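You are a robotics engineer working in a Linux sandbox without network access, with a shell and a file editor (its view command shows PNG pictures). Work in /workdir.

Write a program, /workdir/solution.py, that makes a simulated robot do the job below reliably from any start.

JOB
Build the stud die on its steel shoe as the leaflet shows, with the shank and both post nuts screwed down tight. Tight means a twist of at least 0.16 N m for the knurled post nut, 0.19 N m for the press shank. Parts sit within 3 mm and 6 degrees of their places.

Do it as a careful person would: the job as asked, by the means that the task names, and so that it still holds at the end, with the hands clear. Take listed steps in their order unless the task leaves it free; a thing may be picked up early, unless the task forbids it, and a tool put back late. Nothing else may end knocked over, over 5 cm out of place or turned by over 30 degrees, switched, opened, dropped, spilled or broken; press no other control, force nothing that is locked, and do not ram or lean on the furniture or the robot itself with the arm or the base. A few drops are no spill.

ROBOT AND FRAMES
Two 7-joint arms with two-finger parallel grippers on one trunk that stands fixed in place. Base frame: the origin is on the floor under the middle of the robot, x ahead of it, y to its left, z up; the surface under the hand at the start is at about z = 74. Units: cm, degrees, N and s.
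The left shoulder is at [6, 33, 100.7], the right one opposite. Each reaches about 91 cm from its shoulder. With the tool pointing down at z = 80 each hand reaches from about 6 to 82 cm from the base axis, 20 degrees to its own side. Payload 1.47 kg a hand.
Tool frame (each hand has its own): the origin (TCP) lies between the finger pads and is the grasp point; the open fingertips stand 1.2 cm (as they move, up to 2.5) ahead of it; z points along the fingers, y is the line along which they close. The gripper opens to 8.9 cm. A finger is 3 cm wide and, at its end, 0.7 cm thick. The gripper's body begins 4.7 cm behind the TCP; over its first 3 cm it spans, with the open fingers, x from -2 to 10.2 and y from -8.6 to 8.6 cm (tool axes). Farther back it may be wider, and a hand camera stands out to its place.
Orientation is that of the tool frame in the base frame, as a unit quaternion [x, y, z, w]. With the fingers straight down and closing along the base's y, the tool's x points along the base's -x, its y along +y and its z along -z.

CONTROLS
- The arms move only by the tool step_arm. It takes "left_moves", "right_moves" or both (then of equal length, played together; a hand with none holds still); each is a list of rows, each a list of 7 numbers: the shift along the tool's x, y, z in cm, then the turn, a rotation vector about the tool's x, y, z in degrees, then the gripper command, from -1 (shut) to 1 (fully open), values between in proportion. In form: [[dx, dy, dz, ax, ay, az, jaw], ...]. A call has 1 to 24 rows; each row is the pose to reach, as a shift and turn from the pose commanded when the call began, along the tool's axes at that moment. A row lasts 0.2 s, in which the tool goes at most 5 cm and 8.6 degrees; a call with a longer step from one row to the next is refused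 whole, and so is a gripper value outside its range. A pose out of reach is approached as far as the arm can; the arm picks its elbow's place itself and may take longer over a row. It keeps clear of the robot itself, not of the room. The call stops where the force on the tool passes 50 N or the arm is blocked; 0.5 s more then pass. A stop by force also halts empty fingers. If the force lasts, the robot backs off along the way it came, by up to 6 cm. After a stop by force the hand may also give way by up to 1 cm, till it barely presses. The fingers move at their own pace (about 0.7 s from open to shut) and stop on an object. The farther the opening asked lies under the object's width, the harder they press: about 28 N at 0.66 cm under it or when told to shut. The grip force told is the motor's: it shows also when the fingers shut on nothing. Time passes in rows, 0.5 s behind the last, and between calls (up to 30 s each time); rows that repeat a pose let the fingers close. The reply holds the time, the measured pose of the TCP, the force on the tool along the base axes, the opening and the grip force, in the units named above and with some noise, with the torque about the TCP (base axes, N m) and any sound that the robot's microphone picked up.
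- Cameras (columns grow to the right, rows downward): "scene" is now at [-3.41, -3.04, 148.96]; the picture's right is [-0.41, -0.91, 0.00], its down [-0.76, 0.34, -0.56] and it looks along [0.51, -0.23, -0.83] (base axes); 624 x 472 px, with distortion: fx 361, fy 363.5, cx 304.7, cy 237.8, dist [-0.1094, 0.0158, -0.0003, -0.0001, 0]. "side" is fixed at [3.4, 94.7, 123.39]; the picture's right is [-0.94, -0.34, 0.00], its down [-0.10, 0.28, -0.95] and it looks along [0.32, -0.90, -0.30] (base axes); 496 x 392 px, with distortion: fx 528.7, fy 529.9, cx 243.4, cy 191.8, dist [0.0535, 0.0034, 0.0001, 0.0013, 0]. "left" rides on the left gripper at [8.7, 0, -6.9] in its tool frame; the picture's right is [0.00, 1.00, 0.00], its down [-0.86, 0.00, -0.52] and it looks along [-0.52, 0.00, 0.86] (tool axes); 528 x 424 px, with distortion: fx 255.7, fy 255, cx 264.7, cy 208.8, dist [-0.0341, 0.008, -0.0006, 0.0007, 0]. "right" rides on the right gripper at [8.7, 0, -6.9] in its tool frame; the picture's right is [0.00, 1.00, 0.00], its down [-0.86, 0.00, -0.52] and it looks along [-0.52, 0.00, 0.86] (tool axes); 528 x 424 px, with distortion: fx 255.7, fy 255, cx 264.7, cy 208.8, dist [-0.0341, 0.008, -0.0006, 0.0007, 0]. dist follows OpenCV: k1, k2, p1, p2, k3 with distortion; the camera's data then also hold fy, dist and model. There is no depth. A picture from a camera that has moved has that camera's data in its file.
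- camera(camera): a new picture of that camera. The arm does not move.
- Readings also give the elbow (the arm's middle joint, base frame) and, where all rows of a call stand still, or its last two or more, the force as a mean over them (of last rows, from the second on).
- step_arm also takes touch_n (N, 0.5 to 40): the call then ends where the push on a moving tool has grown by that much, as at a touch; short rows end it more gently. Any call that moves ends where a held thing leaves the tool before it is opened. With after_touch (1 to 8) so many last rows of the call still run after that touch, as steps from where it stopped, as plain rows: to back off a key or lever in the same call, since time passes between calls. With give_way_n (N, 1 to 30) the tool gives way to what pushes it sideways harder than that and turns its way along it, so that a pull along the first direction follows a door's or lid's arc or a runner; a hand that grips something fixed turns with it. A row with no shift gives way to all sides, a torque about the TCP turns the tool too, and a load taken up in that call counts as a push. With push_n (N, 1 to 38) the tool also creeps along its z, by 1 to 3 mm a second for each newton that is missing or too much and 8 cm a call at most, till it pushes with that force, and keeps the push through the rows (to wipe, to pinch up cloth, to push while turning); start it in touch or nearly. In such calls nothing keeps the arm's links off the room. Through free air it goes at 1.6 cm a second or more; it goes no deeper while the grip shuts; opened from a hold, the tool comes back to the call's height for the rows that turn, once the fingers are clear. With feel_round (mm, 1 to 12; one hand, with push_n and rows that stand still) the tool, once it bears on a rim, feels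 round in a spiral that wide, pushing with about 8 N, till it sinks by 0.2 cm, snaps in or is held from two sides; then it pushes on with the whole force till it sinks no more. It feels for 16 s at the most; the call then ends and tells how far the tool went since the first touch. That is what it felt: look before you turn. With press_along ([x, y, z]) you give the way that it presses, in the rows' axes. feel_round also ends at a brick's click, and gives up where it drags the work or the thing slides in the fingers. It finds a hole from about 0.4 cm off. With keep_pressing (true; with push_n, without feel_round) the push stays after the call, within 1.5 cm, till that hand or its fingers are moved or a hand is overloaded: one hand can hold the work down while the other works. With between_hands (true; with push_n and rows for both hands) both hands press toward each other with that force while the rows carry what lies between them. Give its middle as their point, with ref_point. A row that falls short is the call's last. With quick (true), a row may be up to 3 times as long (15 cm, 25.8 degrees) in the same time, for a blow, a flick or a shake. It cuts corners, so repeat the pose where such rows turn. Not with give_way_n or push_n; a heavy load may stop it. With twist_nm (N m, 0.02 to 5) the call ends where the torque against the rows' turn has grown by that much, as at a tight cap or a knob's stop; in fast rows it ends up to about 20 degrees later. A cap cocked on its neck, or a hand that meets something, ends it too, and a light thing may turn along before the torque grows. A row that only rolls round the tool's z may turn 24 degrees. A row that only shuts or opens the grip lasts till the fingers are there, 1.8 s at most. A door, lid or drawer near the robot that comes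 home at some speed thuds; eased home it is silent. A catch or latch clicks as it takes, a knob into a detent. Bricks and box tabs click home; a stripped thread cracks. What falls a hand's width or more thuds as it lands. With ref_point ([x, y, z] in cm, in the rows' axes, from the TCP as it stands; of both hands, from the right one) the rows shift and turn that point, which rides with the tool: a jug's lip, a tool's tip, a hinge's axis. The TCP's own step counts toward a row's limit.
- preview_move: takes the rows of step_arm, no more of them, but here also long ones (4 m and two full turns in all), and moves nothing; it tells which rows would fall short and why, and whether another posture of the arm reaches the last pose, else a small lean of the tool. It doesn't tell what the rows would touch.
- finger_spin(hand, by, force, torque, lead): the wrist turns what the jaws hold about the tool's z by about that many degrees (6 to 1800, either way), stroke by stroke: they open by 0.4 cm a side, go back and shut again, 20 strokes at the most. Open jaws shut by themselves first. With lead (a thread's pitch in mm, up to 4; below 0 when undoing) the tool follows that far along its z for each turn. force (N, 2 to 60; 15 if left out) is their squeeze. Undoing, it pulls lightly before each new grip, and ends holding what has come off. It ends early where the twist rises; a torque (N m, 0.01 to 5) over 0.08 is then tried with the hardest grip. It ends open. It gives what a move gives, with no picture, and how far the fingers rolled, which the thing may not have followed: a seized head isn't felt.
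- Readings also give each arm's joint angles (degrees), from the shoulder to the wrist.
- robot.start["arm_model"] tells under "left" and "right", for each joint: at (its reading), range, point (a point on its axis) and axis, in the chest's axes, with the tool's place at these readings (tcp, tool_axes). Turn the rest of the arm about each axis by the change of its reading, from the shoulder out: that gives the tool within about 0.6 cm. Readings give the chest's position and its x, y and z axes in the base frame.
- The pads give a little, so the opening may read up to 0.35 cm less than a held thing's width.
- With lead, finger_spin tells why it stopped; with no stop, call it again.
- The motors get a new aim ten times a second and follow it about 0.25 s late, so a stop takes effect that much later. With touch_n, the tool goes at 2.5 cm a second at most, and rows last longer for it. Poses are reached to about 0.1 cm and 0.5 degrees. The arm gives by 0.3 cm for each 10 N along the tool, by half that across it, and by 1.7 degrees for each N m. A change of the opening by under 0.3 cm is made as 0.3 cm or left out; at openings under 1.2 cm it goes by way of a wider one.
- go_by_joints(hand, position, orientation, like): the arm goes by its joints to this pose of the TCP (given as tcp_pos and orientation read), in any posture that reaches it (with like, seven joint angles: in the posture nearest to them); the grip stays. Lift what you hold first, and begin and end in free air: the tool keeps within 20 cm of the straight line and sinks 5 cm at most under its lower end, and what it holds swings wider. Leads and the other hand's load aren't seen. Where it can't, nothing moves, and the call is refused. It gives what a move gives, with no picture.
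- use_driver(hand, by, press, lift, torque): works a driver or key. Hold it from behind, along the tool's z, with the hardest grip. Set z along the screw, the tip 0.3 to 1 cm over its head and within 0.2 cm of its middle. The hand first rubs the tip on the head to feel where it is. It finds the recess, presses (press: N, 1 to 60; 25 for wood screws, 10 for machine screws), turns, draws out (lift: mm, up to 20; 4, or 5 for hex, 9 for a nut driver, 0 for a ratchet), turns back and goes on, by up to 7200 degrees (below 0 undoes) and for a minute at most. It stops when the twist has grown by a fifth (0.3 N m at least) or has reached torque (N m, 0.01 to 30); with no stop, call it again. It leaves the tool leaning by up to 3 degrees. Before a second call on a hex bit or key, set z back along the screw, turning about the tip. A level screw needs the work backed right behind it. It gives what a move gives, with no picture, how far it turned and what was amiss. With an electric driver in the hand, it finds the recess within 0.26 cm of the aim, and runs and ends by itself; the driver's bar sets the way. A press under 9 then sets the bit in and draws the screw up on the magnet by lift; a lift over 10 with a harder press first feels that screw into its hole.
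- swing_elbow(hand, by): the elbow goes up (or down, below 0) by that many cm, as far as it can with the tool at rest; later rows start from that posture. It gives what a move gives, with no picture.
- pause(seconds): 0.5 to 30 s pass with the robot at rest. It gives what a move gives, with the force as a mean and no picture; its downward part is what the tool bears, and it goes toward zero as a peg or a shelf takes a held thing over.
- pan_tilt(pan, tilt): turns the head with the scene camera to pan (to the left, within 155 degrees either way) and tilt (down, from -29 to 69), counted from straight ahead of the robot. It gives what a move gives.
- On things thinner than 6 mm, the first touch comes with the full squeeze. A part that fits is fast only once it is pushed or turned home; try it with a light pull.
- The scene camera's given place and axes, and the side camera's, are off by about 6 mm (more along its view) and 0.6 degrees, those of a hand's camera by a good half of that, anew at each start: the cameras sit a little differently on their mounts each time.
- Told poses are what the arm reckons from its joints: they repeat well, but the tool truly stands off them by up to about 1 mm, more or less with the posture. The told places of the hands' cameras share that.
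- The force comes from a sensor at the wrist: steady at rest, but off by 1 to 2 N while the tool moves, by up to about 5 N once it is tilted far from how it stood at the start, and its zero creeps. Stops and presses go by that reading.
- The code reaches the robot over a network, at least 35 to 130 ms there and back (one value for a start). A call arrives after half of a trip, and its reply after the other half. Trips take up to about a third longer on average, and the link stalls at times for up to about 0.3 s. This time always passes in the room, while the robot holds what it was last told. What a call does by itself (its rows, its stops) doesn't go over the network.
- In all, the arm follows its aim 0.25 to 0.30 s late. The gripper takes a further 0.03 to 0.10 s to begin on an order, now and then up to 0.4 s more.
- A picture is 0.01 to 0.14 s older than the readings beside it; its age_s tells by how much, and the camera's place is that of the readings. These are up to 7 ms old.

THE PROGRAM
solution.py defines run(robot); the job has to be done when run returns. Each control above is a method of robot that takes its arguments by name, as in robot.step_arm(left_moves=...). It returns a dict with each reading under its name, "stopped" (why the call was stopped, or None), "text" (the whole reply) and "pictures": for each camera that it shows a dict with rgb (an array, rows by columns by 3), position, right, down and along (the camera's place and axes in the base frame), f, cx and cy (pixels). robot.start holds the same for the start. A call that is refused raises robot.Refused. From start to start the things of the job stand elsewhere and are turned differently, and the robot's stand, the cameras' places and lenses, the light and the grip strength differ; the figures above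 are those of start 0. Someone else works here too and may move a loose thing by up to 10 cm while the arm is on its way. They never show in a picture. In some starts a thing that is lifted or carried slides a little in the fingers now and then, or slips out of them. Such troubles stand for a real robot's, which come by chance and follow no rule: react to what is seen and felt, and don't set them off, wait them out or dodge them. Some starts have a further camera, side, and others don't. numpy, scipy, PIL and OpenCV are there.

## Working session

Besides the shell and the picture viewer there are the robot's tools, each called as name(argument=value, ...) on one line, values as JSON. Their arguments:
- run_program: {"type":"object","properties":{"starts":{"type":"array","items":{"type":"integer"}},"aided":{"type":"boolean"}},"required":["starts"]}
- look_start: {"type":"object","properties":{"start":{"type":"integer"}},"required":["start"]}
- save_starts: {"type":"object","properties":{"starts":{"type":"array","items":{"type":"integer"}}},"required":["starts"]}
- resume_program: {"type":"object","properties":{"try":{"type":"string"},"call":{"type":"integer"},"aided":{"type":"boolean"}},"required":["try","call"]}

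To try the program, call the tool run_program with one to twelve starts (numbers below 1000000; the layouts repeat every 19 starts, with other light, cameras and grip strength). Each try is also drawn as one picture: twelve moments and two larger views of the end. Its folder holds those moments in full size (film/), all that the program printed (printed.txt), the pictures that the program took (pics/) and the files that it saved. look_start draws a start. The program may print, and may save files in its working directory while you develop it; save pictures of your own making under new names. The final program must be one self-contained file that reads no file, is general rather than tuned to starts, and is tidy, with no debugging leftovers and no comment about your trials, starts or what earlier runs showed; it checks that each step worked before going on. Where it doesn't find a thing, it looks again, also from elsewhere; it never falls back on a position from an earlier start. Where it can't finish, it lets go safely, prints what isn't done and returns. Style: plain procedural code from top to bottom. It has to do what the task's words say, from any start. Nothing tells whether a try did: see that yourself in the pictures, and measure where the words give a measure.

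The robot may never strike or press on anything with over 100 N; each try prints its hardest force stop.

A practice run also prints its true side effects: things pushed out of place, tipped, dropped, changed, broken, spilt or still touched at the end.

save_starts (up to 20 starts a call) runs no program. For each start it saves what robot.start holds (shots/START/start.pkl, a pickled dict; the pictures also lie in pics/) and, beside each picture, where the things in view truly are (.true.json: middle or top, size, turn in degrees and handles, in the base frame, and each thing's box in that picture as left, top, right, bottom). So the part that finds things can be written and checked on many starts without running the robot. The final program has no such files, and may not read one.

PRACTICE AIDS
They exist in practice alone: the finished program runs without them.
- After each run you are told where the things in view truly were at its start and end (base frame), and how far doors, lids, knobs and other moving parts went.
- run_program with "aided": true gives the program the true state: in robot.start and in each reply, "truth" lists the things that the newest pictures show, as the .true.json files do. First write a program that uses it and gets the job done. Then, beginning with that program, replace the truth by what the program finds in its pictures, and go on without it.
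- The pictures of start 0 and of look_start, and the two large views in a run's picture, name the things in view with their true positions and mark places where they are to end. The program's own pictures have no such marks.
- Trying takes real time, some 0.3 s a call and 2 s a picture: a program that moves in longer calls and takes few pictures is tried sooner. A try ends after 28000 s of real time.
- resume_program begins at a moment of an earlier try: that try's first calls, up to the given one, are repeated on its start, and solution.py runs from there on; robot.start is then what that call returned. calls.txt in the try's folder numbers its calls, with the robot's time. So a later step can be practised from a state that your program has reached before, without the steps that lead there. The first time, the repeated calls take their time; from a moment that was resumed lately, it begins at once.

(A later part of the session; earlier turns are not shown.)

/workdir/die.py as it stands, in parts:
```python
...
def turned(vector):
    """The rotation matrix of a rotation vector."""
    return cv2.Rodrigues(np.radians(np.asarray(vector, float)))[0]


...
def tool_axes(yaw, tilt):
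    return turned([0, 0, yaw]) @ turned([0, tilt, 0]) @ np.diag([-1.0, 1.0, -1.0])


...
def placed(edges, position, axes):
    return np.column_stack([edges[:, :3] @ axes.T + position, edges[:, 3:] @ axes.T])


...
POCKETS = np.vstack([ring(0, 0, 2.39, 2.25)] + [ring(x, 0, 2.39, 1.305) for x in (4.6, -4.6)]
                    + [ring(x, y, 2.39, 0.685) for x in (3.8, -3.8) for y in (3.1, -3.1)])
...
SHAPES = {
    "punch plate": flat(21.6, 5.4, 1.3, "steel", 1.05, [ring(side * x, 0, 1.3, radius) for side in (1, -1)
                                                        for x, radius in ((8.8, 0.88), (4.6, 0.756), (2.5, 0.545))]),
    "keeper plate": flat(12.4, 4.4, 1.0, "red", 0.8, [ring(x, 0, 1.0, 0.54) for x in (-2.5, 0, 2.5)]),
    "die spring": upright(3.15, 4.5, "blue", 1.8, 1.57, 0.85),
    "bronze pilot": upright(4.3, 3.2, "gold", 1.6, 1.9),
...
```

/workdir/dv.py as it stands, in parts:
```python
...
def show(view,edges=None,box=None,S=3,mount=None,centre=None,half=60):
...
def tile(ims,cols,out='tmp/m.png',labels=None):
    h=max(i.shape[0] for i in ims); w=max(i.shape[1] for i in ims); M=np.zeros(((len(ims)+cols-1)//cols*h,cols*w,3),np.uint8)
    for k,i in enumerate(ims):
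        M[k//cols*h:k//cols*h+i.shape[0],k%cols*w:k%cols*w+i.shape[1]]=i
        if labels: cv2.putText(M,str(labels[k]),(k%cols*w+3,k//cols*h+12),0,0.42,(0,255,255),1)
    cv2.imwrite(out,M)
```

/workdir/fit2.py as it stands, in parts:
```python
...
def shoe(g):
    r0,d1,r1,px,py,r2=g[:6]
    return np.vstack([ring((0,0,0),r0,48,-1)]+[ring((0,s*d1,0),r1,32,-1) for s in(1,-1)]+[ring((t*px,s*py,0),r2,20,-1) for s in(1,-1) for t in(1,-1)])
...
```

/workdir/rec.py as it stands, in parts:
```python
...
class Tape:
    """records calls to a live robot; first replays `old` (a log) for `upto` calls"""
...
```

run_program(starts=[0])

```text
start 0: the program ran to its end; ended at 556 s after 365 calls; force stops 0; side effects: die pin0 is still touched; picture: runs/014_start0/film.png
truly, at the start (base frame, cm): bronze pilot middle [36.5, -0.9, 75.6], turned 69.0 degrees; nest pin middle [52.0, 7.0, 76.0], turned -90.0 degrees; nest pin middle [52.0, 3.0, 76.0], turned -90.0 degrees; nest pin middle [52.0, -1.0, 76.0], turned -90.0 degrees; nest pin middle [52.0, -5.0, 76.0], turned -90.0 degrees; punch plate middle [35.9, -27.3, 76.1], turned -80.0 degrees; keeper plate middle [37.9, -61.1, 74.5], turned -116.0 degrees; anvil middle [34.2, -7.3, 75.3], turned 154.0 degrees; stop collar middle [60.8, -22.7, 75.3], turned -19.0 degrees; die spring middle [53.3, -50.2, 76.2], turned -16.0 degrees; punch middle [56.0, 7.0, 76.7], turned -90.0 degrees; headed dowel middle [56.0, -1.0, 76.4], turned -90.0 degrees; anvil middle [40.4, 15.2, 75.3], turned 163.0 degrees; stop collar middle [36.4, 9.3, 75.3], turned -175.0 degrees; die spring middle [59.8, -28.4, 76.2], turned -134.0 degrees; punch middle [56.0, 3.0, 76.7], turned -90.0 degrees
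truly, at the end (base frame, cm): bronze pilot middle [50.0, -29.9, 76.9], turned 79.0 degrees; nest pin middle [52.5, -33.7, 78.5], turned -90.0 degrees; nest pin middle [46.9, -33.8, 77.0], turned -139.0 degrees; nest pin middle [53.1, -26.2, 77.0], turned -110.0 degrees; nest pin middle [46.9, -26.2, 77.0], turned -110.0 degrees; punch plate middle [35.9, -27.3, 76.1], turned -80.0 degrees; keeper plate middle [37.9, -61.1, 74.5], turned -116.0 degrees; anvil middle [50.0, -25.4, 76.6], turned 168.0 degrees; stop collar middle [60.8, -22.7, 75.3], turned -19.0 degrees; die spring middle [53.3, -50.2, 76.2], turned -16.0 degrees; punch middle [56.0, 7.0, 76.7], turned -90.0 degrees; headed dowel middle [56.0, -1.0, 76.4], turned -90.0 degrees; anvil middle [50.0, -34.6, 76.6], turned 22.0 degrees; stop collar middle [36.4, 9.3, 75.3], turned -175.0 degrees; die spring middle [59.8, -28.4, 76.2], turned -134.0 degrees; punch middle [56.0, 3.0, 76.7], turned -90.0 degrees
 -0.24 0.23
  lower True 1.21 of 1.2 0.0 [ 0.02 -0.01] [-0.2  0.2  0.7]
   settle [0.05 0.04 0.03] 0.33 -0.03
   settle [-0.03 -0.05  0.03] -0.13 -0.09
   settle [-0.    0.07  0.02] -0.24 0.34
  lower True 1.18 of 1.2 0.0 [0.03 0.07] [ 0.2 -0.4  0.2]
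   settle [-0.02 -0.03 -0.01] 0.33 -0.35
   settle [ 0.02  0.01 -0.01] -0.24 -0.08
  lower True 1.18 of 1.2 0.0 [0.04 0.03] [ 0.5 -0.1  0.6]
   settle [ 0.02 -0.02 -0.08] 0.33 -0.03
  lower True 1.15 of 1.2 0.0 [0.06 0.03] [-0.2  0.  -0.3]
   settle [-0.03  0.03 -0.02] -0.24 -0.08
   settle [-0.02  0.03 -0.03] -0.13 -0.35
   settle [0.06 0.   0.07] 0.33 0.08
  lower True 1.2 of 1.2 0.0 [ 0.05 -0.01] [-0.2 -0.3  0.9]
   settle [-0.04  0.02  0.04] 0.33 0.46
   settle [-0.01 -0.05  0.03] -0.24 -0.35
   settle [ 0.02  0.02 -0.08] 0.33 0.03
  lower True 1.19 of 1.2 0.0 [ 0.07 -0.  ] [ 0.1 -0.4  0.8]
   settle [-0.03  0.02  0.02] -0.24 0.24
  lower True 1.2 of 1.2 0.0 [0.02 0.02] [0.2 0.  0.5]
   settle [-0.04 -0.02 -0.02] -0.24 0.24
   settle [-0.02 -0.02 -0.03] 0.33 -0.46
  lower True 1.21 of 1.2 0.0 [ 0.04 -0.03] [ 0.1 -0.4  0.8]
   settle [ 0.05 -0.03  0.04] -0.24 -0.14
   settle [ 0.05 -0.05  0.04] -0.24 0.24
   settle [-0.04 -0.01 -0.08] 0.33 0.24
  lower True 1.18 of 1.2 0.0 [-0.    0.05] [ 0.  -0.1  0.7]
   settle [ 0.03 -0.04  0.03] -0.24 -0.02
   settle [-0.01  0.08  0.03] 0.33 -0.46
   settle [ 0.   -0.02 -0.02] -0.24 0.25
  lower True 1.17 of 1.2 0.0 [-0.04 -0.03] [0.  0.4 0.8]
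   settle [0.08 0.02 0.03] 0.33 -0.02
   settle [-0.04  0.09 -0.01] -0.13 -0.11
   settle [ 0.01 -0.08  0.  ] -0.13 -0.1
  lower True 1.2 of 1.2 0.0 [ 0.03 -0.08] [ 0.1 -0.3  0.8]
   settle [-0.03  0.09 -0.01] 0.1 0.22
   settle [ 0.05 -0.05 -0.03] 0.1 0.22
   settle [-0.03 -0.02  0.08] 0.1 -0.22
  lower True 1.21 of 1.2 0.0 [ 0.02 -0.03] [0.3 0.4 0.5]
Traceback (most recent call last):
  File "/workdir/rec.py", line 31, in play
    try: fn(t)
         ~~^^^
  File "/workdir/die.py", line 1125, in run
    advance(job, seat)
    ~~~~~~~^^^^^^^^^^^
  File "/workdir/die.py", line 1102, in advance
    fit_part(job, way.hand, seat, yaw)
    ~~~~~~~~^^^^^^^^^^^^^^^^^^^^^^^^^^
  File "/workdir/die.py", line 1049, in fit_part
    feel_home(job, hand, seat, foot - tool_axes(yaw, grip.lean) @ grip.offset, yaw)
    ~~~~~~~~~^^^^^^^^^^^^^^^^^^^^^^^^^^^^^^^^^^^^^^^^^^^^^^^^^^^^^^^^^^^^^^^^^^^^^^
  File "/workdir/die.py", line 1016, in feel_home
    raise Trouble("the %s does not go home" % seat.kind)
die.Trouble: the nest pin does not go home
```

```bash
cd /workdir && head -120 runs/014_start0/printed.txt | cut -c1-150
```

```text
cal right [ 3.600e-01 -2.600e-01 -4.900e-01  1.300e-01 -4.000e-02 -1.000e-01
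  4.997e+01 -2.998e+01  7.386e+01  1.100e-01 -3.000e-02  9.004e+01] 0.92
cal left [ -0.21  -0.33  -0.09   0.24   0.4    0.09  50.03 -29.97  73.93   0.15
  -0.    89.87] 0.86
plate [91] plate [85] spring [91, 89, 52] pilot [91, 37] nut [95, 94, 63] collar [91, 77, 45] anvil [95, 84, 64] shank [66, 33] dowel [93, 88, 32] pin
anvil 76.7 call 44
  sight anvil right 10 0.0 220 0.8 0.78 0.58 [-0.12  0.04] 0.0
  down [-0.07 -0.05 -0.02] None
   settle [ 0.01  0.04 -0.03] 0.29 -0.09
   settle [ 0.01 -0.08  0.03] -0.22 -0.13
   settle [0.04 0.03 0.02] -0.21 -0.09
  grip 2.32 [-0.33 -0.    4.11] [0.7, -0.4, 0.1] [-21.1, 2.8, 61.6, 156.3, -11.0, 12.6, 10.4]
  held [ 0.05  0.01 -0.01] 0.0 0.68
  base [ 0.02 -0.03] 0.29 0.57
   settle [ 0.02 -0.01  0.01] 0.35 -0.48
  lower True 1.03 of 1.2 0.0 [0.06 0.02] [ 0.   0.4 -0.1]
   settle [ 0.05 -0.01  0.01] 0.13 -0.08
   settle [-0.02  0.09 -0.01] -0.18 0.07
   settle [ 0.03 -0.07  0.02] -0.18 0.07
  lower True 1.1 of 1.2 0.0 [-0.04 -0.01] [-0.1  0.9  1.2]
   settle [0.02 0.01 0.  ] 0.3 0.14
  lower True 1.03 of 1.2 0.0 [0.03 0.03] [0.  0.8 1.1]
   settle [-0.02 -0.05  0.01] -0.23 -0.27
   settle [-0.    0.03  0.02] -0.27 0.13
  lower True 0.99 of 1.2 0.0 [0.02 0.04] [-0.2  0.8 -0.1]
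   settle [-0.03  0.01 -0.03] -0.11 0.14
  lower True 0.01 of 1.2 0.0 [-0.01  0.02] [ 0.  -0.1  0.8]
  check 0.74 0.46 [-0.14  0.06] -90.3
anvil 138.7 call 76
  sight anvil right 10 0.0 260 0.8 0.87 0.6 [-0.04  0.06] -0.0
  down [ 0.   -0.03  0.02] None
   settle [-0.03  0.01 -0.03] -0.1 0.01
  grip 2.36 [-0.28  0.    4.06] [1.0, -0.5, 0.0] [24.5, 36.5, 30.8, 108.1, -23.7, 32.9, -11.9]
  held [-0.02  0.    0.01] -0.0 0.9
  base [-0.02 -0.01] -0.02 0.98
   settle [ 0.06 -0.06  0.01] 0.14 -0.19
   settle [0.02 0.03 0.05] -0.42 0.15
   settle [-0.01  0.03 -0.06] 0.03 -0.24
  lower False 0.06 of 1.2 0.02 [ 0.02 -0.05] [ 0.   0.  -0.2]
  check 0.94 0.88 [-0.04 -0.04] -90.0
bronze pilot 168.9 call 93
  sight bronze pilot right 0 0.0 230 0.0 0.64 0.58 [-0.1   0.08] -0.0
  down [0.   0.07 0.02] None
   settle [-0.02 -0.02 -0.01] 0.16 0.0
  grip 4.28 [ 0.03 -0.    3.98] [0.4, -0.2, -0.6] [16.0, 16.4, 29.8, 134.1, -15.0, 32.5, 7.3]
  held [0.07 0.01 0.02] 0.0 0.54
  base [-0.03 -0.04] -0.08 0.69
   settle [ 0.02  0.03 -0.  ] 0.0 -0.47
   settle [ 0.02  0.01 -0.01] 0.0 0.1
  lower True 0.97 of 1.2 0.0 [0.08 0.06] [0.6 0.8 0.4]
   settle [0.04 0.05 0.01] 0.0 0.1
   settle [-0.01 -0.03 -0.02] 0.0 0.03
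  lower True 1.13 of 1.2 0.0 [ 0.09 -0.  ] [1.  1.8 1.3]
   settle [ 0.02 -0.01  0.06] 0.0 0.1
  lower True 1.04 of 1.2 0.0 [0.04 0.06] [0.6 1.  0.8]
   settle [0.   0.02 0.05] 0.0 -0.41
  lower True 0.97 of 1.2 0.0 [0.04 0.05] [0.6 0.8 0.6]
   settle [ 0.08  0.06 -0.01] 0.1 -0.2
   settle [-0.02 -0.1   0.05] -0.26 0.34
   settle [ 0.07  0.08 -0.04] 0.26 -0.2
  lower True 0.97 of 1.2 0.0 [0.05 0.05] [0.5 0.4 0.8]
   settle [-0.01 -0.02 -0.02] -0.25 0.37
  lower True 0.99 of 1.2 0.0 [ 0.06 -0.  ] [1.2 0.4 0.6]
   settle [ 0.01  0.06 -0.01] -0.25 -0.24
   settle [-0.05 -0.03  0.08] 0.26 -0.17
   settle [ 0.01  0.07 -0.06] -0.25 0.33
  lower True 1.03 of 1.2 0.0 [0.06 0.01] [0.6 0.9 0.7]
   settle [ 0.04 -0.05 -0.  ] 0.16 -0.14
   settle [-0.06 -0.01 -0.01] 0.16 -0.14
   settle [0.05 0.04 0.06] -0.25 -0.17
  lower True 1.1 of 1.2 0.0 [0.03 0.13] [0.3 0.3 0.5]
   settle [ 0.04  0.03 -0.  ] 0.26 0.0
   settle [-0.01 -0.07 -0.03] -0.16 0.0
   settle [ 0.06  0.03 -0.05] -0.16 0.0
  lower True 1.03 of 1.2 0.0 [0.   0.16] [1.1 2.  1.2]
   settle [ 0.   -0.02  0.03] -0.25 0.21
  lower True 0.99 of 1.2 0.0 [0.   0.06] [-0.3  0.3  0.6]
   settle [-0.04  0.01  0.01] -0.25 0.06
   settle [-0.04  0.01 -0.01] 0.26 0.12
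   settle [ 0.05 -0.06 -0.05] 0.26 0.06
  lower True 0.91 of 1.2 0.0 [ 0.   -0.02] [-0.2 -0.1  0. ]
   settle [ 0.02 -0.01 -0.01] 0.1 -0.06
  lower True 0.97 of 1.2 0.0 [0.09 0.04] [ 1.5 -1.1 -0.5]
   settle [ 0.03  0.06 -0.02] 0.1 -0.06
   settle [-0.03 -0.04  0.07] 0.1 -0.16
   settle [0.   0.02 0.03] -0.41 0.28
  lower True 1.1 of 1.2 0.0 [0.05 0.04] [1.2 0.4 1.2]
   settle [-0.02 -0.04 -0.02] 0.1 -0.1
   settle [ 0.02  0.05 -0.04] 0.1 -0.1
   settle [-0.04 -0.06  0.03] 0.1 -0.13
  lower True 1.18 of 1.2 0.0 [ 0.   -0.01] [ 0.3 -0.2  0.9]
   settle [-0.01  0.02 -0.03] 0.1 -0.16
  lower True 1.2 of 1.2 0.0 [0.03 0.02] [0.2 0.7 0.9]
   settle [0.   0.02 0.01] 0.1 0.1
  lower True 1.02 of 1.2 0.0 [-0.07  0.06] [-0.2  0.4  0.8]
   settle [ 0.07 -0.03  0.05] -0.41 0.1
   settle [-0.04  0.02  0.05] 0.1 0.1
   settle [ 0.03 -0.06 -0.  ] 0.1 -0.14
  lower True 0.02 of 1.2 0.0 [-0.01 -0.02] [-0.4 -0.5 -0.1]
  check 0.76 0.58 [-0.11 -0.08] -90.0
nest pin 282.3 call 173
  sight nest pin right 20 0.0 210 2.4 0.95 0.41 [0.08 0.01] 0.0
  down [0.02 0.07 0.01] None
   settle [-0.06 -0.03  0.  ] -0.17 0.21
   settle [ 0.05 -0.03  0.  ] 0.32 -0.26
   settle [-0.01  0.11  0.01] -0.17 0.21
  grip 1.2 [-0.83  0.    4.68] [0.5, -0.6, -0.1] [18.8, 20.5, 10.3, 132.2, -20.4, 7.9, 17.7]
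  held [0.09 0.   0.02] 0.0 0.5
  base [-0.02 -0.01] 0.04 0.67
   settle [-0.02  0.06 -0.03] -0.05 -0.09
   settle [ 0.04 -0.06  0.06] 0.03 0.06
   settle [-0.07 -0.04 -0.03] -0.05 -0.09
  lower True 0.0 of 1.2 0.0 [0.09 0.04] [-0.3  0.   0.9]
  check 0.67 0.55 [-0.17  0.05] -90.1
nest pin 312.8 call 191
  sight nest pin right 0 0.0 190 0.8 0.85 0.36 [ 0.18 -0.03] -0.0
  down [ 0.   -0.   -0.01] None
   settle [0.01 0.   0.  ] 0.1 -0.22
  grip 1.16 [-0.01  0.    4.83] [0.4, -0.1, -0.3] [16.0, 32.0, 20.6, 106.1, -14.9, 44.2, 34.3]
  held [0.08 0.   0.02] -0.0 0.58
```

```bash
cd /workdir && sed -n '70,78p' runs/014_start0/calls.txt | cut -c1-150; cat > solution.py <<'EOF'
import numpy as np
from scipy.spatial.transform import Rotation
np.set_printoptions(suppress=True,linewidth=200,precision=2)
def run(robot):
    r=robot.step_arm(right_moves=[[0,0,-1,0,0,0,0]]*3)
    p0=np.array(r['right_tcp_pos']); R0=Rotation.from_quat(r['right_orientation']).as_matrix()
    def go(tag,rows,**k):
        r=robot.step_arm(right_moves=[list(x)+[0]*(7-len(x)) for x in rows],**k)
        R=Rotation.from_quat(r['right_orientation']).as_matrix()
        print(tag,R0.T@(np.array(r['right_tcp_pos'])-p0),Rotation.from_matrix(R0.T@R).as_rotvec(degrees=True),r['right_joint angles'])
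    for n in (1,1,3,3,10,20): go('zero%d'%n,[[0]]*n)
    for i in range(6): go('+.03',[[.03]]*2)
    for i in range(6): go('-.03',[[-.03]]*2)
    for n in (1,3,8):
        go('+.5 %d'%n,[[.5]]*n); go('-.5 %d'%n,[[-.5]]*n)
    go('+.5 slow',[[.05*i] for i in range(1,11)]); go('-.5 slow',[[-.05*i] for i in range(1,11)])
    for i in range(4): go('z+.3',[[0,0,.15],[0,0,.3],[0,0,.3]],touch_n=4)
    for i in range(4): go('z-.3',[[0,0,-.15],[0,0,-.3],[0,0,-.3]])
    for i in range(3):
        r=robot.pause(seconds=1.0); print('pause',R0.T@(np.array(r['right_tcp_pos'])-p0))
EOF
```

```text
70 130.2 s step_arm
71 131.4 s step_arm
72 132.5 s step_arm
73 135.7 s step_arm
74 137.1 s step_arm
75 138.7 s step_arm
76 138.7 s camera
77 143.7 s step_arm
78 143.8 s camera
```

resume_program(try="014_start0", call=76)

```text
start 0: the program ran to its end; ended at 191 s after 38 calls; force stops 0; side effects: none; picture: runs/015_start0/film.png
truly, at the start (base frame, cm): bronze pilot middle [36.5, -0.9, 75.6], turned 69.0 degrees; nest pin middle [52.0, 7.0, 76.0], turned -90.0 degrees; nest pin middle [52.0, 3.0, 76.0], turned -90.0 degrees; nest pin middle [52.0, -1.0, 76.0], turned -90.0 degrees; nest pin middle [52.0, -5.0, 76.0], turned -90.0 degrees; punch plate middle [35.9, -27.3, 76.1], turned -80.0 degrees; keeper plate middle [37.9, -61.1, 74.5], turned -116.0 degrees; anvil middle [34.2, -7.3, 75.3], turned 154.0 degrees; stop collar middle [60.8, -22.7, 75.3], turned -19.0 degrees; die spring middle [53.3, -50.2, 76.2], turned -16.0 degrees; punch middle [56.0, 7.0, 76.7], turned -90.0 degrees; headed dowel middle [56.0, -1.0, 76.4], turned -90.0 degrees; anvil middle [40.4, 15.2, 75.3], turned 163.0 degrees; stop collar middle [36.4, 9.3, 75.3],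 turned -175.0 degrees; die spring middle [59.8, -28.4, 76.2], turned -134.0 degrees; punch middle [56.0, 3.0, 76.7], turned -90.0 degrees
truly, at the end (base frame, cm): bronze pilot middle [36.5, -0.9, 75.6], turned 69.0 degrees; nest pin middle [52.0, 7.0, 76.0], turned -90.0 degrees; nest pin middle [52.0, 3.0, 76.0], turned -90.0 degrees; nest pin middle [52.0, -1.0, 76.0], turned -90.0 degrees; nest pin middle [52.0, -5.0, 76.0], turned -90.0 degrees; punch plate middle [35.9, -27.3, 76.1], turned -80.0 degrees; keeper plate middle [37.9, -61.1, 74.5], turned -116.0 degrees; anvil middle [50.0, -25.4, 76.6], turned 168.0 degrees; stop collar middle [60.8, -22.7, 75.3], turned -19.0 degrees; die spring middle [53.3, -50.2, 76.2], turned -16.0 degrees; punch middle [56.0, 7.0, 76.7], turned -90.0 degrees; headed dowel middle [56.0, -1.0, 76.4], turned -90.0 degrees; anvil middle [40.4, 15.2, 75.3], turned 163.0 degrees; stop collar middle [36.4, 9.3, 75.3], turned -175.0 degrees; die spring middle [59.8, -28.4, 76.2], turned -134.0 degrees; punch middle [56.0, 3.0, 76.7], turned -90.0 degrees
0.01 -0.01  0.02] [0.1  0.06 0.01] [-13.6, 0.1, 20.2, 137.1, 12.8, 37.4, -63.0]
+.03 [-0.01 -0.01  0.02] [ 0.1   0.07 -0.05] [-13.6, 0.1, 20.2, 137.1, 12.8, 37.4, -63.0]
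+.03 [ 0.1  -0.02  0.06] [ 0.1   0.07 -0.05] [-13.5, 0.2, 20.3, 137.0, 12.7, 37.4, -62.8]
+.03 [ 0.09 -0.01  0.06] [ 0.16 -0.04  0.01] [-13.5, 0.2, 20.3, 137.0, 12.7, 37.4, -62.8]
+.03 [ 0.09 -0.01  0.06] [ 0.1   0.07 -0.05] [-13.5, 0.2, 20.3, 137.0, 12.7, 37.4, -62.8]
-.03 [ 0.09 -0.01  0.06] [ 0.16 -0.04  0.01] [-13.5, 0.2, 20.3, 137.0, 12.7, 37.4, -62.8]
-.03 [ 0.09 -0.01  0.06] [ 0.16 -0.04  0.01] [-13.5, 0.2, 20.3, 137.0, 12.7, 37.4, -62.8]
-.03 [ 0.09 -0.01  0.06] [ 0.16 -0.04  0.01] [-13.5, 0.2, 20.3, 137.0, 12.7, 37.4, -62.8]
-.03 [-0.01 -0.03  0.02] [ 0.16 -0.04  0.01] [-13.6, 0.1, 20.2, 137.2, 12.8, 37.4, -63.0]
-.03 [ 0.   -0.03  0.02] [ 0.16 -0.04  0.01] [-13.6, 0.1, 20.2, 137.1, 12.8, 37.4, -63.0]
-.03 [ 0.   -0.03  0.02] [ 0.16 -0.04  0.01] [-13.6, 0.1, 20.2, 137.1, 12.8, 37.4, -63.0]
+.5 1 [ 0.43 -0.06  0.08] [ 0.16 -0.03 -0.04] [-13.3, 0.5, 20.5, 136.6, 12.4, 37.5, -62.2]
-.5 1 [-0.04 -0.04  0.05] [0.09 0.06 0.11] [-13.5, 0.0, 20.2, 137.3, 12.9, 37.4, -63.1]
+.5 3 [ 0.42 -0.01 -0.01] [ 0.1   0.07 -0.05] [-13.3, 0.4, 20.4, 136.6, 12.5, 37.6, -62.3]
-.5 3 [ 0.01 -0.08  0.04] [0.1  0.06 0.01] [-13.4, 0.0, 20.2, 137.3, 12.9, 37.4, -63.0]
+.5 8 [ 0.44 -0.    0.03] [0.1  0.06 0.01] [-13.2, 0.4, 20.3, 136.6, 12.5, 37.6, -62.3]
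-.5 8 [-0.   -0.07  0.04] [0.1  0.06 0.01] [-13.4, 0.0, 20.1, 137.2, 12.8, 37.4, -63.0]
+.5 slow [ 0.43 -0.03 -0.01] [ 0.1   0.07 -0.05] [-13.2, 0.4, 20.3, 136.6, 12.5, 37.6, -62.3]
-.5 slow [-0.   -0.06  0.02] [ 0.16 -0.04  0.01] [-13.4, 0.0, 20.1, 137.2, 12.8, 37.4, -63.0]
z+.3 [-0.06 -0.05  0.3 ] [ 0.16 -0.04  0.01] [-13.4, 0.4, 20.1, 137.4, 12.8, 36.9, -63.0]
z+.3 [-0.03 -0.05  0.63] [ 0.16 -0.03 -0.04] [-13.3, 0.9, 20.1, 137.4, 12.6, 36.4, -62.8]
z+.3 [-0.07 -0.05  0.94] [ 0.16 -0.04  0.01] [-13.2, 1.4, 20.1, 137.6, 12.5, 35.8, -62.8]
z+.3 [-0.02 -0.04  1.28] [ 0.16 -0.03 -0.04] [-13.1, 1.9, 20.2, 137.6, 12.4, 35.2, -62.6]
z-.3 [-0.09 -0.06  0.95] [ 0.16 -0.04  0.01] [-13.2, 1.3, 20.1, 137.6, 12.6, 35.8, -62.8]
z-.3 [-0.05 -0.06  0.58] [ 0.16 -0.04  0.01] [-13.2, 0.8, 20.1, 137.5, 12.7, 36.4, -62.9]
z-.3 [ 0.01 -0.05  0.4 ] [ 0.16 -0.04  0.01] [-13.2, 0.6, 20.0, 137.4, 12.7, 36.7, -62.9]
z-.3 [-0.04 -0.04  0.06] [ 0.    0.01 -0.06] [-13.3, 0.1, 20.0, 137.3, 12.8, 37.3, -63.0]
pause [-0.04 -0.04  0.06]
pause [-0.04 -0.04  0.06]
pause [-0.04 -0.04  0.06]
```

```bash
cd /workdir && head -9 runs/015_start0/printed.txt | cut -c1-110; python3 - <<'EOF'
import pickle,numpy as np
from scipy.spatial.transform import Rotation
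np.set_printoptions(suppress=True,linewidth=200,precision=3)
L=pickle.load(open('runs/014_start0/log.pkl','rb'))
for i in list(range(104,135)):
    n,k,r=L[i]
    if n=='step_arm':
        print(i,len(k['right_moves']),np.array(k['right_moves'][-1][:6]).round(2),'->',r['right_tcp_pos'],r['right_orientation'],r['right_joint angles'][-3:],'T' if r['stopped'] else '')
print(L[110][2]['text'][:900])
EOF
```

```text
zero1 [-0.01 -0.02  0.02] [0.1  0.06 0.01] [-13.6, 0.1, 20.2, 137.1, 12.8, 37.4, -63.0]
zero1 [-0.01 -0.01  0.02] [ 0.16 -0.03 -0.04] [-13.6, 0.1, 20.2, 137.1, 12.8, 37.4, -63.0]
zero3 [-0.01 -0.01  0.02] [ 0.16 -0.03 -0.04] [-13.6, 0.1, 20.2, 137.1, 12.8, 37.4, -63.0]
zero3 [-0.01 -0.01  0.02] [ 0.16 -0.03 -0.04] [-13.6, 0.1, 20.2, 137.1, 12.8, 37.4, -63.0]
zero10 [-0.01 -0.01  0.02] [ 0.16 -0.03 -0.04] [-13.6, 0.1, 20.2, 137.1, 12.8, 37.4, -63.0]
zero20 [-0.01 -0.01  0.02] [ 0.16 -0.04  0.01] [-13.6, 0.1, 20.2, 137.1, 12.8, 37.4, -63.0]
+.03 [-0.01 -0.01  0.02] [ 0.16 -0.03 -0.04] [-13.6, 0.1, 20.2, 137.1, 12.8, 37.4, -63.0]
+.03 [-0.01 -0.01  0.02] [0.1  0.06 0.01] [-13.6, 0.1, 20.2, 137.1, 12.8, 37.4, -63.0]
+.03 [-0.01 -0.01  0.02] [ 0.1   0.07 -0.05] [-13.6, 0.1, 20.2, 137.1, 12.8, 37.4, -63.0]
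104 3 [-0.04 -0.01 -0.    0.13  0.47  0.  ] -> [49.91, -30.09, 80.84] [0.866, 0.5, 0.001, 0.0] [-1.9, 35.8, -54.9] 
105 14 [-0.02 -0.02  1.84  0.06 -0.1   0.  ] -> [49.97, -30.04, 80.27] [0.866, 0.5, 0.001, 0.0] [-2.0, 34.9, -54.7] T
106 3 [ 0.    0.   -0.58  0.06  0.    0.  ] -> [49.89, -30.11, 80.87] [0.866, 0.5, 0.001, 0.0] [-1.8, 35.8, -54.9] 
107 3 [-0.06 -0.01  0.02  0.06 -0.1   0.  ] -> [49.89, -30.11, 80.86] [0.866, 0.5, 0.001, 0.0] [-1.8, 35.8, -54.9] 
108 3 [-0.06 -0.01  0.01  0.06 -0.1   0.  ] -> [49.84, -30.19, 80.83] [0.866, 0.5, -0.002, -0.004] [-1.4, 36.4, -55.4] 
109 14 [ 0.03  0.01  1.83 -0.51 -0.03  0.  ] -> [49.94, -30.16, 80.43] [0.866, 0.501, 0.001, -0.001] [-1.8, 35.0, -55.2] T
110 3 [ 0.   -0.   -0.42 -0.04  0.   -0.  ] -> [49.78, -30.22, 80.81] [0.866, 0.5, 0.001, 0.0] [-1.8, 35.7, -55.1] 
111 3 [ 0.12  0.09 -0.04  0.06 -0.1   0.  ] -> [49.94, -30.17, 80.91] [0.866, 0.5, 0.001, 0.0] [-1.8, 36.0, -55.1] 
112 14 [-0.   -0.02  1.91  0.06 -0.1   0.  ] -> [49.96, -30.1, 80.34] [0.866, 0.5, 0.001, 0.0] [-1.9, 35.1, -54.9] T
113 3 [ 0.    0.   -0.51  0.06  0.    0.  ] -> [49.95, -30.11, 80.82] [0.866, 0.5, 0.001, 0.0] [-1.8, 35.9, -55.0] 
114 3 [ 0.01 -0.   -0.03  0.06 -0.1   0.  ] -> [49.96, -30.08, 80.9] [0.866, 0.5, -0.003, 0.002] [-2.5, 36.4, -54.2] 
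115 14 [-0.    0.    1.9   0.03  0.41  0.  ] -> [50.0, -30.05, 80.27] [0.866, 0.501, -0.002, 0.0] [-2.3, 35.3, -54.5] T
116 3 [-0.   -0.   -0.58 -0.11 -0.    0.  ] -> [49.92, -30.16, 80.89] [0.866, 0.501, -0.002, 0.0] [-2.2, 36.2, -54.8] 
117 3 [ 0.11 -0.06  0.04 -0.11  0.2   0.1 ] -> [50.0, -29.98, 80.84] [0.866, 0.501, -0.002, 0.0] [-2.2, 36.2, -54.5] 
118 3 [-0.09 -0.04 -0.01 -0.11  0.2   0.1 ] -> [49.9, -30.14, 80.9] [0.867, 0.498, 0.004, 0.001] [-1.8, 35.3, -54.6] 
119 3 [ 0.1  -0.03  0.05  0.33 -0.34 -0.25] -> [49.99, -29.96, 80.81] [0.865, 0.502, -0.002, 0.0] [-2.2, 36.3, -54.5] 
120 14 [-0.09 -0.02  1.81 -0.11  0.2   0.26] -> [49.97, -29.99, 80.27] [0.865, 0.502, -0.002, -0.001] [-2.4, 35.4, -54.4] T
121 3 [-0.   -0.   -0.58 -0.21 -0.    0.  ] -> [49.87, -29.97, 80.84] [0.866, 0.501, 0.0, 0.004] [-2.6, 35.6, -54.1] 
122 3 [-0.07  0.02 -0.01  0.4   0.23  0.1 ] -> [49.84, -30.06, 80.83] [0.867, 0.498, 0.002, -0.003] [-1.4, 35.9, -54.9] 
123 14 [ 0.01  0.    1.83 -0.18 -0.37 -0.25] -> [49.91, -30.04, 80.29] [0.867, 0.498, 0.002, -0.003] [-1.6, 35.0, -54.8] T
124 3 [ 0.   -0.   -0.56 -0.18  0.   -0.  ] -> [49.89, -30.09, 80.86] [0.865, 0.501, 0.004, 0.001] [-1.7, 35.3, -55.1] 
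125 3 [-0.04 -0.06  0.01  0.33 -0.34  0.16] -> [49.83, -30.04, 80.84] [0.867, 0.498, -0.003, -0.001] [-2.1, 36.3, -54.2] 
126 3 [-0.06  0.02 -0.01 -0.27  0.24 -0.25] -> [49.77, -30.13, 80.93] [0.865, 0.502, 0.0, 0.003] [-2.4, 35.7, -54.5] 
127 3 [0.05 0.02 0.08 0.3  0.17 0.26] -> [49.83, -30.03, 80.79] [0.867, 0.498, 0.001, -0.004] [-1.4, 35.9, -55.0] 
128 13 [-0.08  0.03  1.79 -0.34 -0.33 -0.25] -> [49.88, -30.09, 80.33] [0.867, 0.498, 0.004, 0.0] [-1.8, 34.5, -54.6] T
129 3 [ 0.    0.   -0.52  0.23  0.    0.  ] -> [49.82, -30.09, 80.88] [0.867, 0.498, 0.003, 0.0] [-1.7, 35.4, -54.7] 
130 3 [-0.11  0.06  0.03  0.17 -0.3  -0.25] -> [49.86, -30.27, 80.85] [0.865, 0.501, -0.002, -0.001] [-2.1, 36.4, -55.1] 
131 3 [ 0.02 -0.06 -0.   -0.21  0.14  0.16] -> [49.76, -30.23, 80.84] [0.865, 0.501, -0.002, -0.001] [-2.0, 36.3, -55.0] 
132 3 [ 0.04  0.04 -0.01 -0.21  0.14  0.16] -> [49.87, -30.18, 80.91] [0.867, 0.498, 0.0, 0.003] [-2.4, 35.8, -54.1] 
133 14 [-0.05 -0.04  1.91  0.3   0.17 -0.25] -> [49.85, -30.09, 80.4] [0.867, 0.498, 0.001, 0.0] [-2.1, 35.1, -54.5] T
134 3 [ 0.    0.   -0.45  0.06  0.    0.  ] -> [49.78, -30.2, 80.87] [0.867, 0.498, 0.0, 0.0] [-1.9, 35.8, -54.7] 
time: 198.7
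left_tcp_pos: [29.92, 52.01, 107.91]
left_orientation: [0.944, 0.329, -0.002, 0.002]
left_ft_force: [0.4, -0.2, 0.4]
left_mean force: [0.46, -0.15, 0.42]
left_wrist_torque: [0.04, 0.06, -0.01]
left_grip_width: 8.88
left_grip_force: 0.0
left_joint angles: [0.9, -39.2, -27.0, 128.0, -16.4, 88.2, 18.4]
left_elbow: [-8.8, 35.6, 126.4]
right_tcp_pos: [49.78, -30.22, 80.81]
right_orientation: [0.866, 0.5, 0.001, 0.0]
right_ft_force: [-0.1, 0.2, -4.4]
right_mean force: [-0.24, 0.11, -4.37]
right_wrist_torque: [-0.03, -0.03, 0.01]
right_grip_width: 4.28
right_grip_force: 27.5
right_joint angles: [-3.4, 9.5, 6.9, 134.9, -1.8, 35.7, -55.1]
right_elbow: [16.01, -33.01, 128.71]
right joints allow a turn about the tool's z of: [240.0, -120.0]
chest position: [0.01, 0.0, 100.7]
chest axes: [[1.0, 0.0, -0.0001], [0.0, 1.0, 0.0], [0.0001, 0.0, 1.0]]
head pan, tilt: [-24.1, 56.0]
```

```bash
cd /workdir && cat > solution.py <<'EOF'
import numpy as np
from scipy.spatial.transform import Rotation
np.set_printoptions(suppress=True,linewidth=200,precision=2)
def run(robot):
    r=robot.step_arm(right_moves=[[0,0,-1,0,0,8,0],[0,0,-2,0,0,16,0],[0,0,-3,0,0,24,0]]+[[0,0,-3,0,0,30,0]]*2)
    p0=np.array(r['right_tcp_pos']); R0=Rotation.from_quat(r['right_orientation']).as_matrix()
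    st={'c':np.zeros(6),'last':np.zeros(6)}
    def go(rows,always=False,**k):
        r=robot.step_arm(right_moves=[list(x)+[0]*(7-len(x)) for x in rows],**k)
        st['c'][:len(rows[-1])]+=rows[-1]
        R=Rotation.from_quat(r['right_orientation']).as_matrix()
        m=np.r_[R0.T@(np.array(r['right_tcp_pos'])-p0),Rotation.from_matrix(R0.T@R).as_rotvec(degrees=True)]
        if always or np.abs(m-st['last'])[:3].max()>.02 or np.abs(m-st['last'])[3:].max()>.2: print(st['c'],m); st['last']=m
    for s in (1,-1):
        for i in range(20): go([[.02*s]])
        print()
    for s in (1,-1):
        for i in range(15): go([[0,0,0,0,.1*s]])
        print()
    for s in (1,-1):
        for i in range(12): go([[0,0,0,0,0,.1*s]])
        print()
    for d in (.02,.02,.02,.02,.02,.02):
        go([[0,0,-.6,0,0,3],[d,0,0,0,0,0],[d,0,0,0,0,0]],True)
EOF
```

```text
(no output)
```

resume_program(try="014_start0", call=76)

```text
start 0: the program ran to its end; ended at 221 s after 101 calls; force stops 0; side effects: none; picture: runs/016_start0/film.png
truly, at the start (base frame, cm): bronze pilot middle [36.5, -0.9, 75.6], turned 69.0 degrees; nest pin middle [52.0, 7.0, 76.0], turned -90.0 degrees; nest pin middle [52.0, 3.0, 76.0], turned -90.0 degrees; nest pin middle [52.0, -1.0, 76.0], turned -90.0 degrees; nest pin middle [52.0, -5.0, 76.0], turned -90.0 degrees; punch plate middle [35.9, -27.3, 76.1], turned -80.0 degrees; keeper plate middle [37.9, -61.1, 74.5], turned -116.0 degrees; anvil middle [34.2, -7.3, 75.3], turned 154.0 degrees; stop collar middle [60.8, -22.7, 75.3], turned -19.0 degrees; die spring middle [53.3, -50.2, 76.2], turned -16.0 degrees; punch middle [56.0, 7.0, 76.7], turned -90.0 degrees; headed dowel middle [56.0, -1.0, 76.4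], turned -90.0 degrees; anvil middle [40.4, 15.2, 75.3], turned 163.0 degrees; stop collar middle [36.4, 9.3, 75.3], turned -175.0 degrees; die spring middle [59.8, -28.4, 76.2], turned -134.0 degrees; punch middle [56.0, 3.0, 76.7], turned -90.0 degrees
truly, at the end (base frame, cm): bronze pilot middle [36.5, -0.9, 75.6], turned 69.0 degrees; nest pin middle [52.0, 7.0, 76.0], turned -90.0 degrees; nest pin middle [52.0, 3.0, 76.0], turned -90.0 degrees; nest pin middle [52.0, -1.0, 76.0], turned -90.0 degrees; nest pin middle [52.0, -5.0, 76.0], turned -90.0 degrees; punch plate middle [35.9, -27.3, 76.1], turned -80.0 degrees; keeper plate middle [37.9, -61.1, 74.5], turned -116.0 degrees; anvil middle [50.0, -25.4, 76.6], turned 168.0 degrees; stop collar middle [60.8, -22.7, 75.3], turned -19.0 degrees; die spring middle [53.3, -50.2, 76.2], turned -16.0 degrees; punch middle [56.0, 7.0, 76.7], turned -90.0 degrees; headed dowel middle [56.0, -1.0, 76.4], turned -90.0 degrees; anvil middle [40.4, 15.2, 75.3], turned 163.0 degrees; stop collar middle [36.4, 9.3, 75.3], turned -175.0 degrees; die spring middle [59.8, -28.4, 76.2], turned -134.0 degrees; punch middle [56.0, 3.0, 76.7], turned -90.0 degrees
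[0.08 0.   0.   0.   0.   0.  ] [ 0.14  0.04 -0.   -0.1  -0.04 -0.12]
[0.22 0.   0.   0.   0.   0.  ] [ 0.23 -0.04  0.01 -0.1  -0.04 -0.12]
[0.28 0.   0.   0.   0.   0.  ] [ 0.28  0.07  0.03 -0.1  -0.04 -0.12]
[0.32 0.   0.   0.   0.   0.  ] [ 0.36  0.01 -0.07 -0.11 -0.03 -0.01]

[0.28 0.   0.   0.   0.   0.  ] [ 0.26  0.05  0.02 -0.11 -0.03 -0.01]
[0.22 0.   0.   0.   0.   0.  ] [ 0.22 -0.04  0.02  0.01 -0.01 -0.11]
[0.16 0.   0.   0.   0.   0.  ] [ 0.13  0.02 -0.   -0.11 -0.03 -0.01]
[0.04 0.   0.   0.   0.   0.  ] [-0.01  0.04 -0.01  0.01 -0.01 -0.11]

[-0.   0.   0.   0.   0.4  0. ] [-0.03  0.05 -0.02  0.25  0.41 -0.11]
[-0.   0.   0.   0.   0.8  0. ] [-0.03  0.03 -0.02 -0.17  0.65 -0.15]
[-0.  0.  0.  0.  1.  0.] [-0.04  0.05 -0.02  0.18  1.12 -0.06]

[-0.   0.   0.   0.   0.7  0. ] [-0.02  0.03 -0.03 -0.17  0.65 -0.15]
[-0.   0.   0.   0.   0.4  0. ] [-0.02  0.06 -0.02  0.25  0.41 -0.11]
[-0.   0.   0.   0.   0.1  0. ] [-0.01  0.04 -0.02 -0.1  -0.04 -0.12]

[-0.   0.   0.   0.   0.   0.2] [-0.01  0.05 -0.03 -0.14 -0.02  0.35]
[-0.   0.   0.   0.   0.   0.8] [-0.01  0.04 -0.02 -0.22  0.11  0.96]
[-0.   0.   0.   0.   0.   1.2] [-0.02  0.04 -0.02 -0.07 -0.06  1.31]

[-0.   0.   0.   0.   0.   1.1] [-0.02  0.01 -0.02 -0.06 -0.06  1.2 ]
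[-0.   0.   0.   0.   0.   0.8] [-0.02  0.01 -0.02  0.   -0.19  0.73]
[-0.   0.   0.   0.   0.   0.2] [-0.02  0.01 -0.02  0.16 -0.19  0.16]

[0.02 0.   0.   0.   0.   0.  ] [ 0.01 -0.03 -0.06  0.13 -0.08  0.15]
[0.04 0.   0.   0.   0.   0.  ] [ 0.09  0.04 -0.01  0.13 -0.08  0.15]
[0.06 0.   0.   0.   0.   0.  ] [ 0.08 -0.   -0.02  0.03 -0.11  0.01]
[0.08 0.   0.   0.   0.   0.  ] [ 0.09  0.04 -0.01  0.    0.    0.  ]
[0.1 0.  0.  0.  0.  0. ] [ 0.12 -0.   -0.01 -0.15  0.08  0.13]
[0.12 0.   0.   0.   0.   0.  ] [ 0.16  0.02 -0.06  0.15 -0.18  0.27]
```

```bash
cd /workdir && cat runs/016_start0/printed.txt | head -22
```

```text
[0.08 0.   0.   0.   0.   0.  ] [ 0.14  0.04 -0.   -0.1  -0.04 -0.12]
[0.22 0.   0.   0.   0.   0.  ] [ 0.23 -0.04  0.01 -0.1  -0.04 -0.12]
[0.28 0.   0.   0.   0.   0.  ] [ 0.28  0.07  0.03 -0.1  -0.04 -0.12]
[0.32 0.   0.   0.   0.   0.  ] [ 0.36  0.01 -0.07 -0.11 -0.03 -0.01]

[0.28 0.   0.   0.   0.   0.  ] [ 0.26  0.05  0.02 -0.11 -0.03 -0.01]
[0.22 0.   0.   0.   0.   0.  ] [ 0.22 -0.04  0.02  0.01 -0.01 -0.11]
[0.16 0.   0.   0.   0.   0.  ] [ 0.13  0.02 -0.   -0.11 -0.03 -0.01]
[0.04 0.   0.   0.   0.   0.  ] [-0.01  0.04 -0.01  0.01 -0.01 -0.11]

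[-0.   0.   0.   0.   0.4  0. ] [-0.03  0.05 -0.02  0.25  0.41 -0.11]
[-0.   0.   0.   0.   0.8  0. ] [-0.03  0.03 -0.02 -0.17  0.65 -0.15]
[-0.  0.  0.  0.  1.  0.] [-0.04  0.05 -0.02  0.18  1.12 -0.06]

[-0.   0.   0.   0.   0.7  0. ] [-0.02  0.03 -0.03 -0.17  0.65 -0.15]
[-0.   0.   0.   0.   0.4  0. ] [-0.02  0.06 -0.02  0.25  0.41 -0.11]
[-0.   0.   0.   0.   0.1  0. ] [-0.01  0.04 -0.02 -0.1  -0.04 -0.12]

[-0.   0.   0.   0.   0.   0.2] [-0.01  0.05 -0.03 -0.14 -0.02  0.35]
[-0.   0.   0.   0.   0.   0.8] [-0.01  0.04 -0.02 -0.22  0.11  0.96]
[-0.   0.   0.   0.   0.   1.2] [-0.02  0.04 -0.02 -0.07 -0.06  1.31]
```

```bash
cd /workdir
grep -v settle runs/014_start0/printed.txt | sed -n '/^nest pin/,$p' | head -60 | cut -c1-140; cat > rp.py <<'EOF'
"""replay a run offline with the code that ran it (or current die.py)"""
import sys,rec,io,contextlib,importlib.util,glob,numpy as np
def replay(run,quiet=True,code=None):
    d=glob.glob(f'runs/{run}*')[0]
    import die
    if code:
        sp=importlib.util.spec_from_file_location('old',code); die=importlib.util.module_from_spec(sp); sp.loader.exec_module(die)
    die.VIEWS=[]
    with contextlib.redirect_stdout(io.StringIO() if quiet else sys.stdout):
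        try: die.run(rec.Tape(None,d+'/log.pkl'))
        except (rec.End,Exception) as e: err=repr(e)
        else: err=None
    print('replay',run,err); return die.JOB,die.VIEWS
EOF
python3 - <<'EOF'
from dv import *
from rp import replay
j,V=replay('014')
pickle.dump(V,open('tmp/v014.pkl','wb'))
ims=[]
for v in V:
    t=getattr(v,'tag',None)
    if t and t[0]=='hover':
        g=t[2]; sh=SHAPES[g.part.kind]
        e=placed(sh.edges,v.position+v.axes@g.offset,v.axes@tool_axes(0,g.lean).T)
        ims.append(show(v,np.vstack([e,placed(POCKETS,j.shoe.position,turned([0,0,j.shoe.yaw]))]),centre=v.position+v.axes@g.offset,half=58,S=3))
tile(ims,4)
EOF
```

```text
nest pin 282.3 call 173
  sight nest pin right 20 0.0 210 2.4 0.95 0.41 [0.08 0.01] 0.0
  down [0.02 0.07 0.01] None
  grip 1.2 [-0.83  0.    4.68] [0.5, -0.6, -0.1] [18.8, 20.5, 10.3, 132.2, -20.4, 7.9, 17.7]
  held [0.09 0.   0.02] 0.0 0.5
  base [-0.02 -0.01] 0.04 0.67
  lower True 0.0 of 1.2 0.0 [0.09 0.04] [-0.3  0.   0.9]
  check 0.67 0.55 [-0.17  0.05] -90.1
nest pin 312.8 call 191
  sight nest pin right 0 0.0 190 0.8 0.85 0.36 [ 0.18 -0.03] -0.0
  down [ 0.   -0.   -0.01] None
  grip 1.16 [-0.01  0.    4.83] [0.4, -0.1, -0.3] [16.0, 32.0, 20.6, 106.1, -14.9, 44.2, 34.3]
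  held [0.08 0.   0.02] -0.0 0.58
  base [-0.02 -0.05] 0.09 0.55
  lower True 1.04 of 1.2 0.0 [ 0.14 -0.01] [ 1.9 -1.   1.7]
  lower True 1.17 of 1.2 0.0 [-0.01 -0.03] [-0.2 -0.2  0.4]
  lower True 1.18 of 1.2 0.0 [ 0.03 -0.07] [0.1 0.5 0.6]
  lower True 1.17 of 1.2 0.0 [-0.02 -0.02] [-0.1  0.1  0.5]
  lower True 1.17 of 1.2 0.0 [-0.02  0.07] [-0.1  0.   0.8]
  lower True 1.1 of 1.2 0.0 [ 0.1  -0.04] [ 0.7 -0.1  0.6]
  lower True 1.17 of 1.2 0.0 [0.03 0.01] [ 0.  -0.1  0.4]
  lower True 1.16 of 1.2 0.0 [-0.06  0.02] [-0.2 -0.3  0.5]
  lower True 1.18 of 1.2 0.0 [-0.01  0.08] [ 0.6 -0.2  0.7]
  lower True 1.08 of 1.2 0.0 [0.09 0.03] [0.4 0.  0.3]
  lower True 0.07 of 1.2 0.0 [0.05 0.01] [ 1.5 -0.1 -0.2]
  check 0.64 0.55 [-0.21  0.01] -90.1
nest pin 396.8 call 251
  sight nest pin right 20 0.0 220 2.4 0.95 0.5 [0.12 0.01] 0.0
  down [ 0.05  0.01 -0.03] None
  grip 1.2 [-0.81 -0.    4.71] [0.6, -0.6, -0.2] [21.8, 27.1, 14.5, 121.8, -20.7, 12.7, 12.9]
  held [0.05 0.01 0.01] 0.0 0.5
  base [-0.   -0.01] 0.01 0.69
  lower True 0.04 of 1.2 0.0 [ 0.07 -0.03] [0.8 0.6 0.8]
  check 0.73 0.55 [-0.05  0.08] -90.1
nest pin 427.5 call 269
  sight nest pin right 0 0.0 190 0.3 0.87 0.41 [0.24 0.01] 0.0
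  down [ 0.02  0.09 -0.04] None
  grip 1.16 [0.02 0.   4.85] [0.0, -0.2, -0.6] [18.7, 43.0, 28.5, 90.4, -24.7, 53.2, 45.8]
  held [0.06 0.   0.02] -0.0 0.67
  base [-0.02  0.02] -0.01 0.59
  lower True 1.21 of 1.2 0.0 [0.03 0.05] [ 0.5 -0.3  0.5]
  lower True 1.19 of 1.2 0.0 [-0.02  0.02] [0.6 0.1 0.3]
  lower True 1.22 of 1.2 0.0 [ 0.05 -0.  ] [0.3 0.1 0.2]
  lower True 1.19 of 1.2 0.0 [ 0.03 -0.  ] [-0.3 -0.1  0.7]
  lower True 1.19 of 1.2 0.0 [0.01 0.04] [ 0.2 -0.1  0.1]
  lower True 1.2 of 1.2 0.0 [0.04 0.02] [0.4 0.  1. ]
  lower True 1.18 of 1.2 0.0 [ 0.04 -0.05] [0.2 0.1 0.2]
  lower True 1.21 of 1.2 0.0 [ 0.02 -0.01] [-0.2  0.2  0.7]
  lower True 1.18 of 1.2 0.0 [0.03 0.07] [ 0.2 -0.4  0.2]
  lower True 1.18 of 1.2 0.0 [0.04 0.03] [ 0.5 -0.1  0.6]
  lower True 1.15 of 1.2 0.0 [0.06 0.03] [-0.2  0.  -0.3]
  lower True 1.2 of 1.2 0.0 [ 0.05 -0.01] [-0.2 -0.3  0.9]
  lower True 1.19 of 1.2 0.0 [ 0.07 -0.  ] [ 0.1 -0.4  0.8]
  lower True 1.2 of 1.2 0.0 [0.02 0.02] [0.2 0.  0.5]
  lower True 1.21 of 1.2 0.0 [ 0.04 -0.03] [ 0.1 -0.4  0.8]
  lower True 1.18 of 1.2 0.0 [-0.    0.05] [ 0.  -0.1  0.7]
  lower True 1.17 of 1.2 0.0 [-0.04 -0.03] [0.  0.4 0.8]
  lower True 1.2 of 1.2 0.0 [ 0.03 -0.08] [ 0.1 -0.3  0.8]
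  lower True 1.21 of 1.2 0.0 [ 0.02 -0.03] [0.3 0.4 0.5]
Traceback (most recent call last):
replay 014 Trouble('the nest pin does not go home')
```

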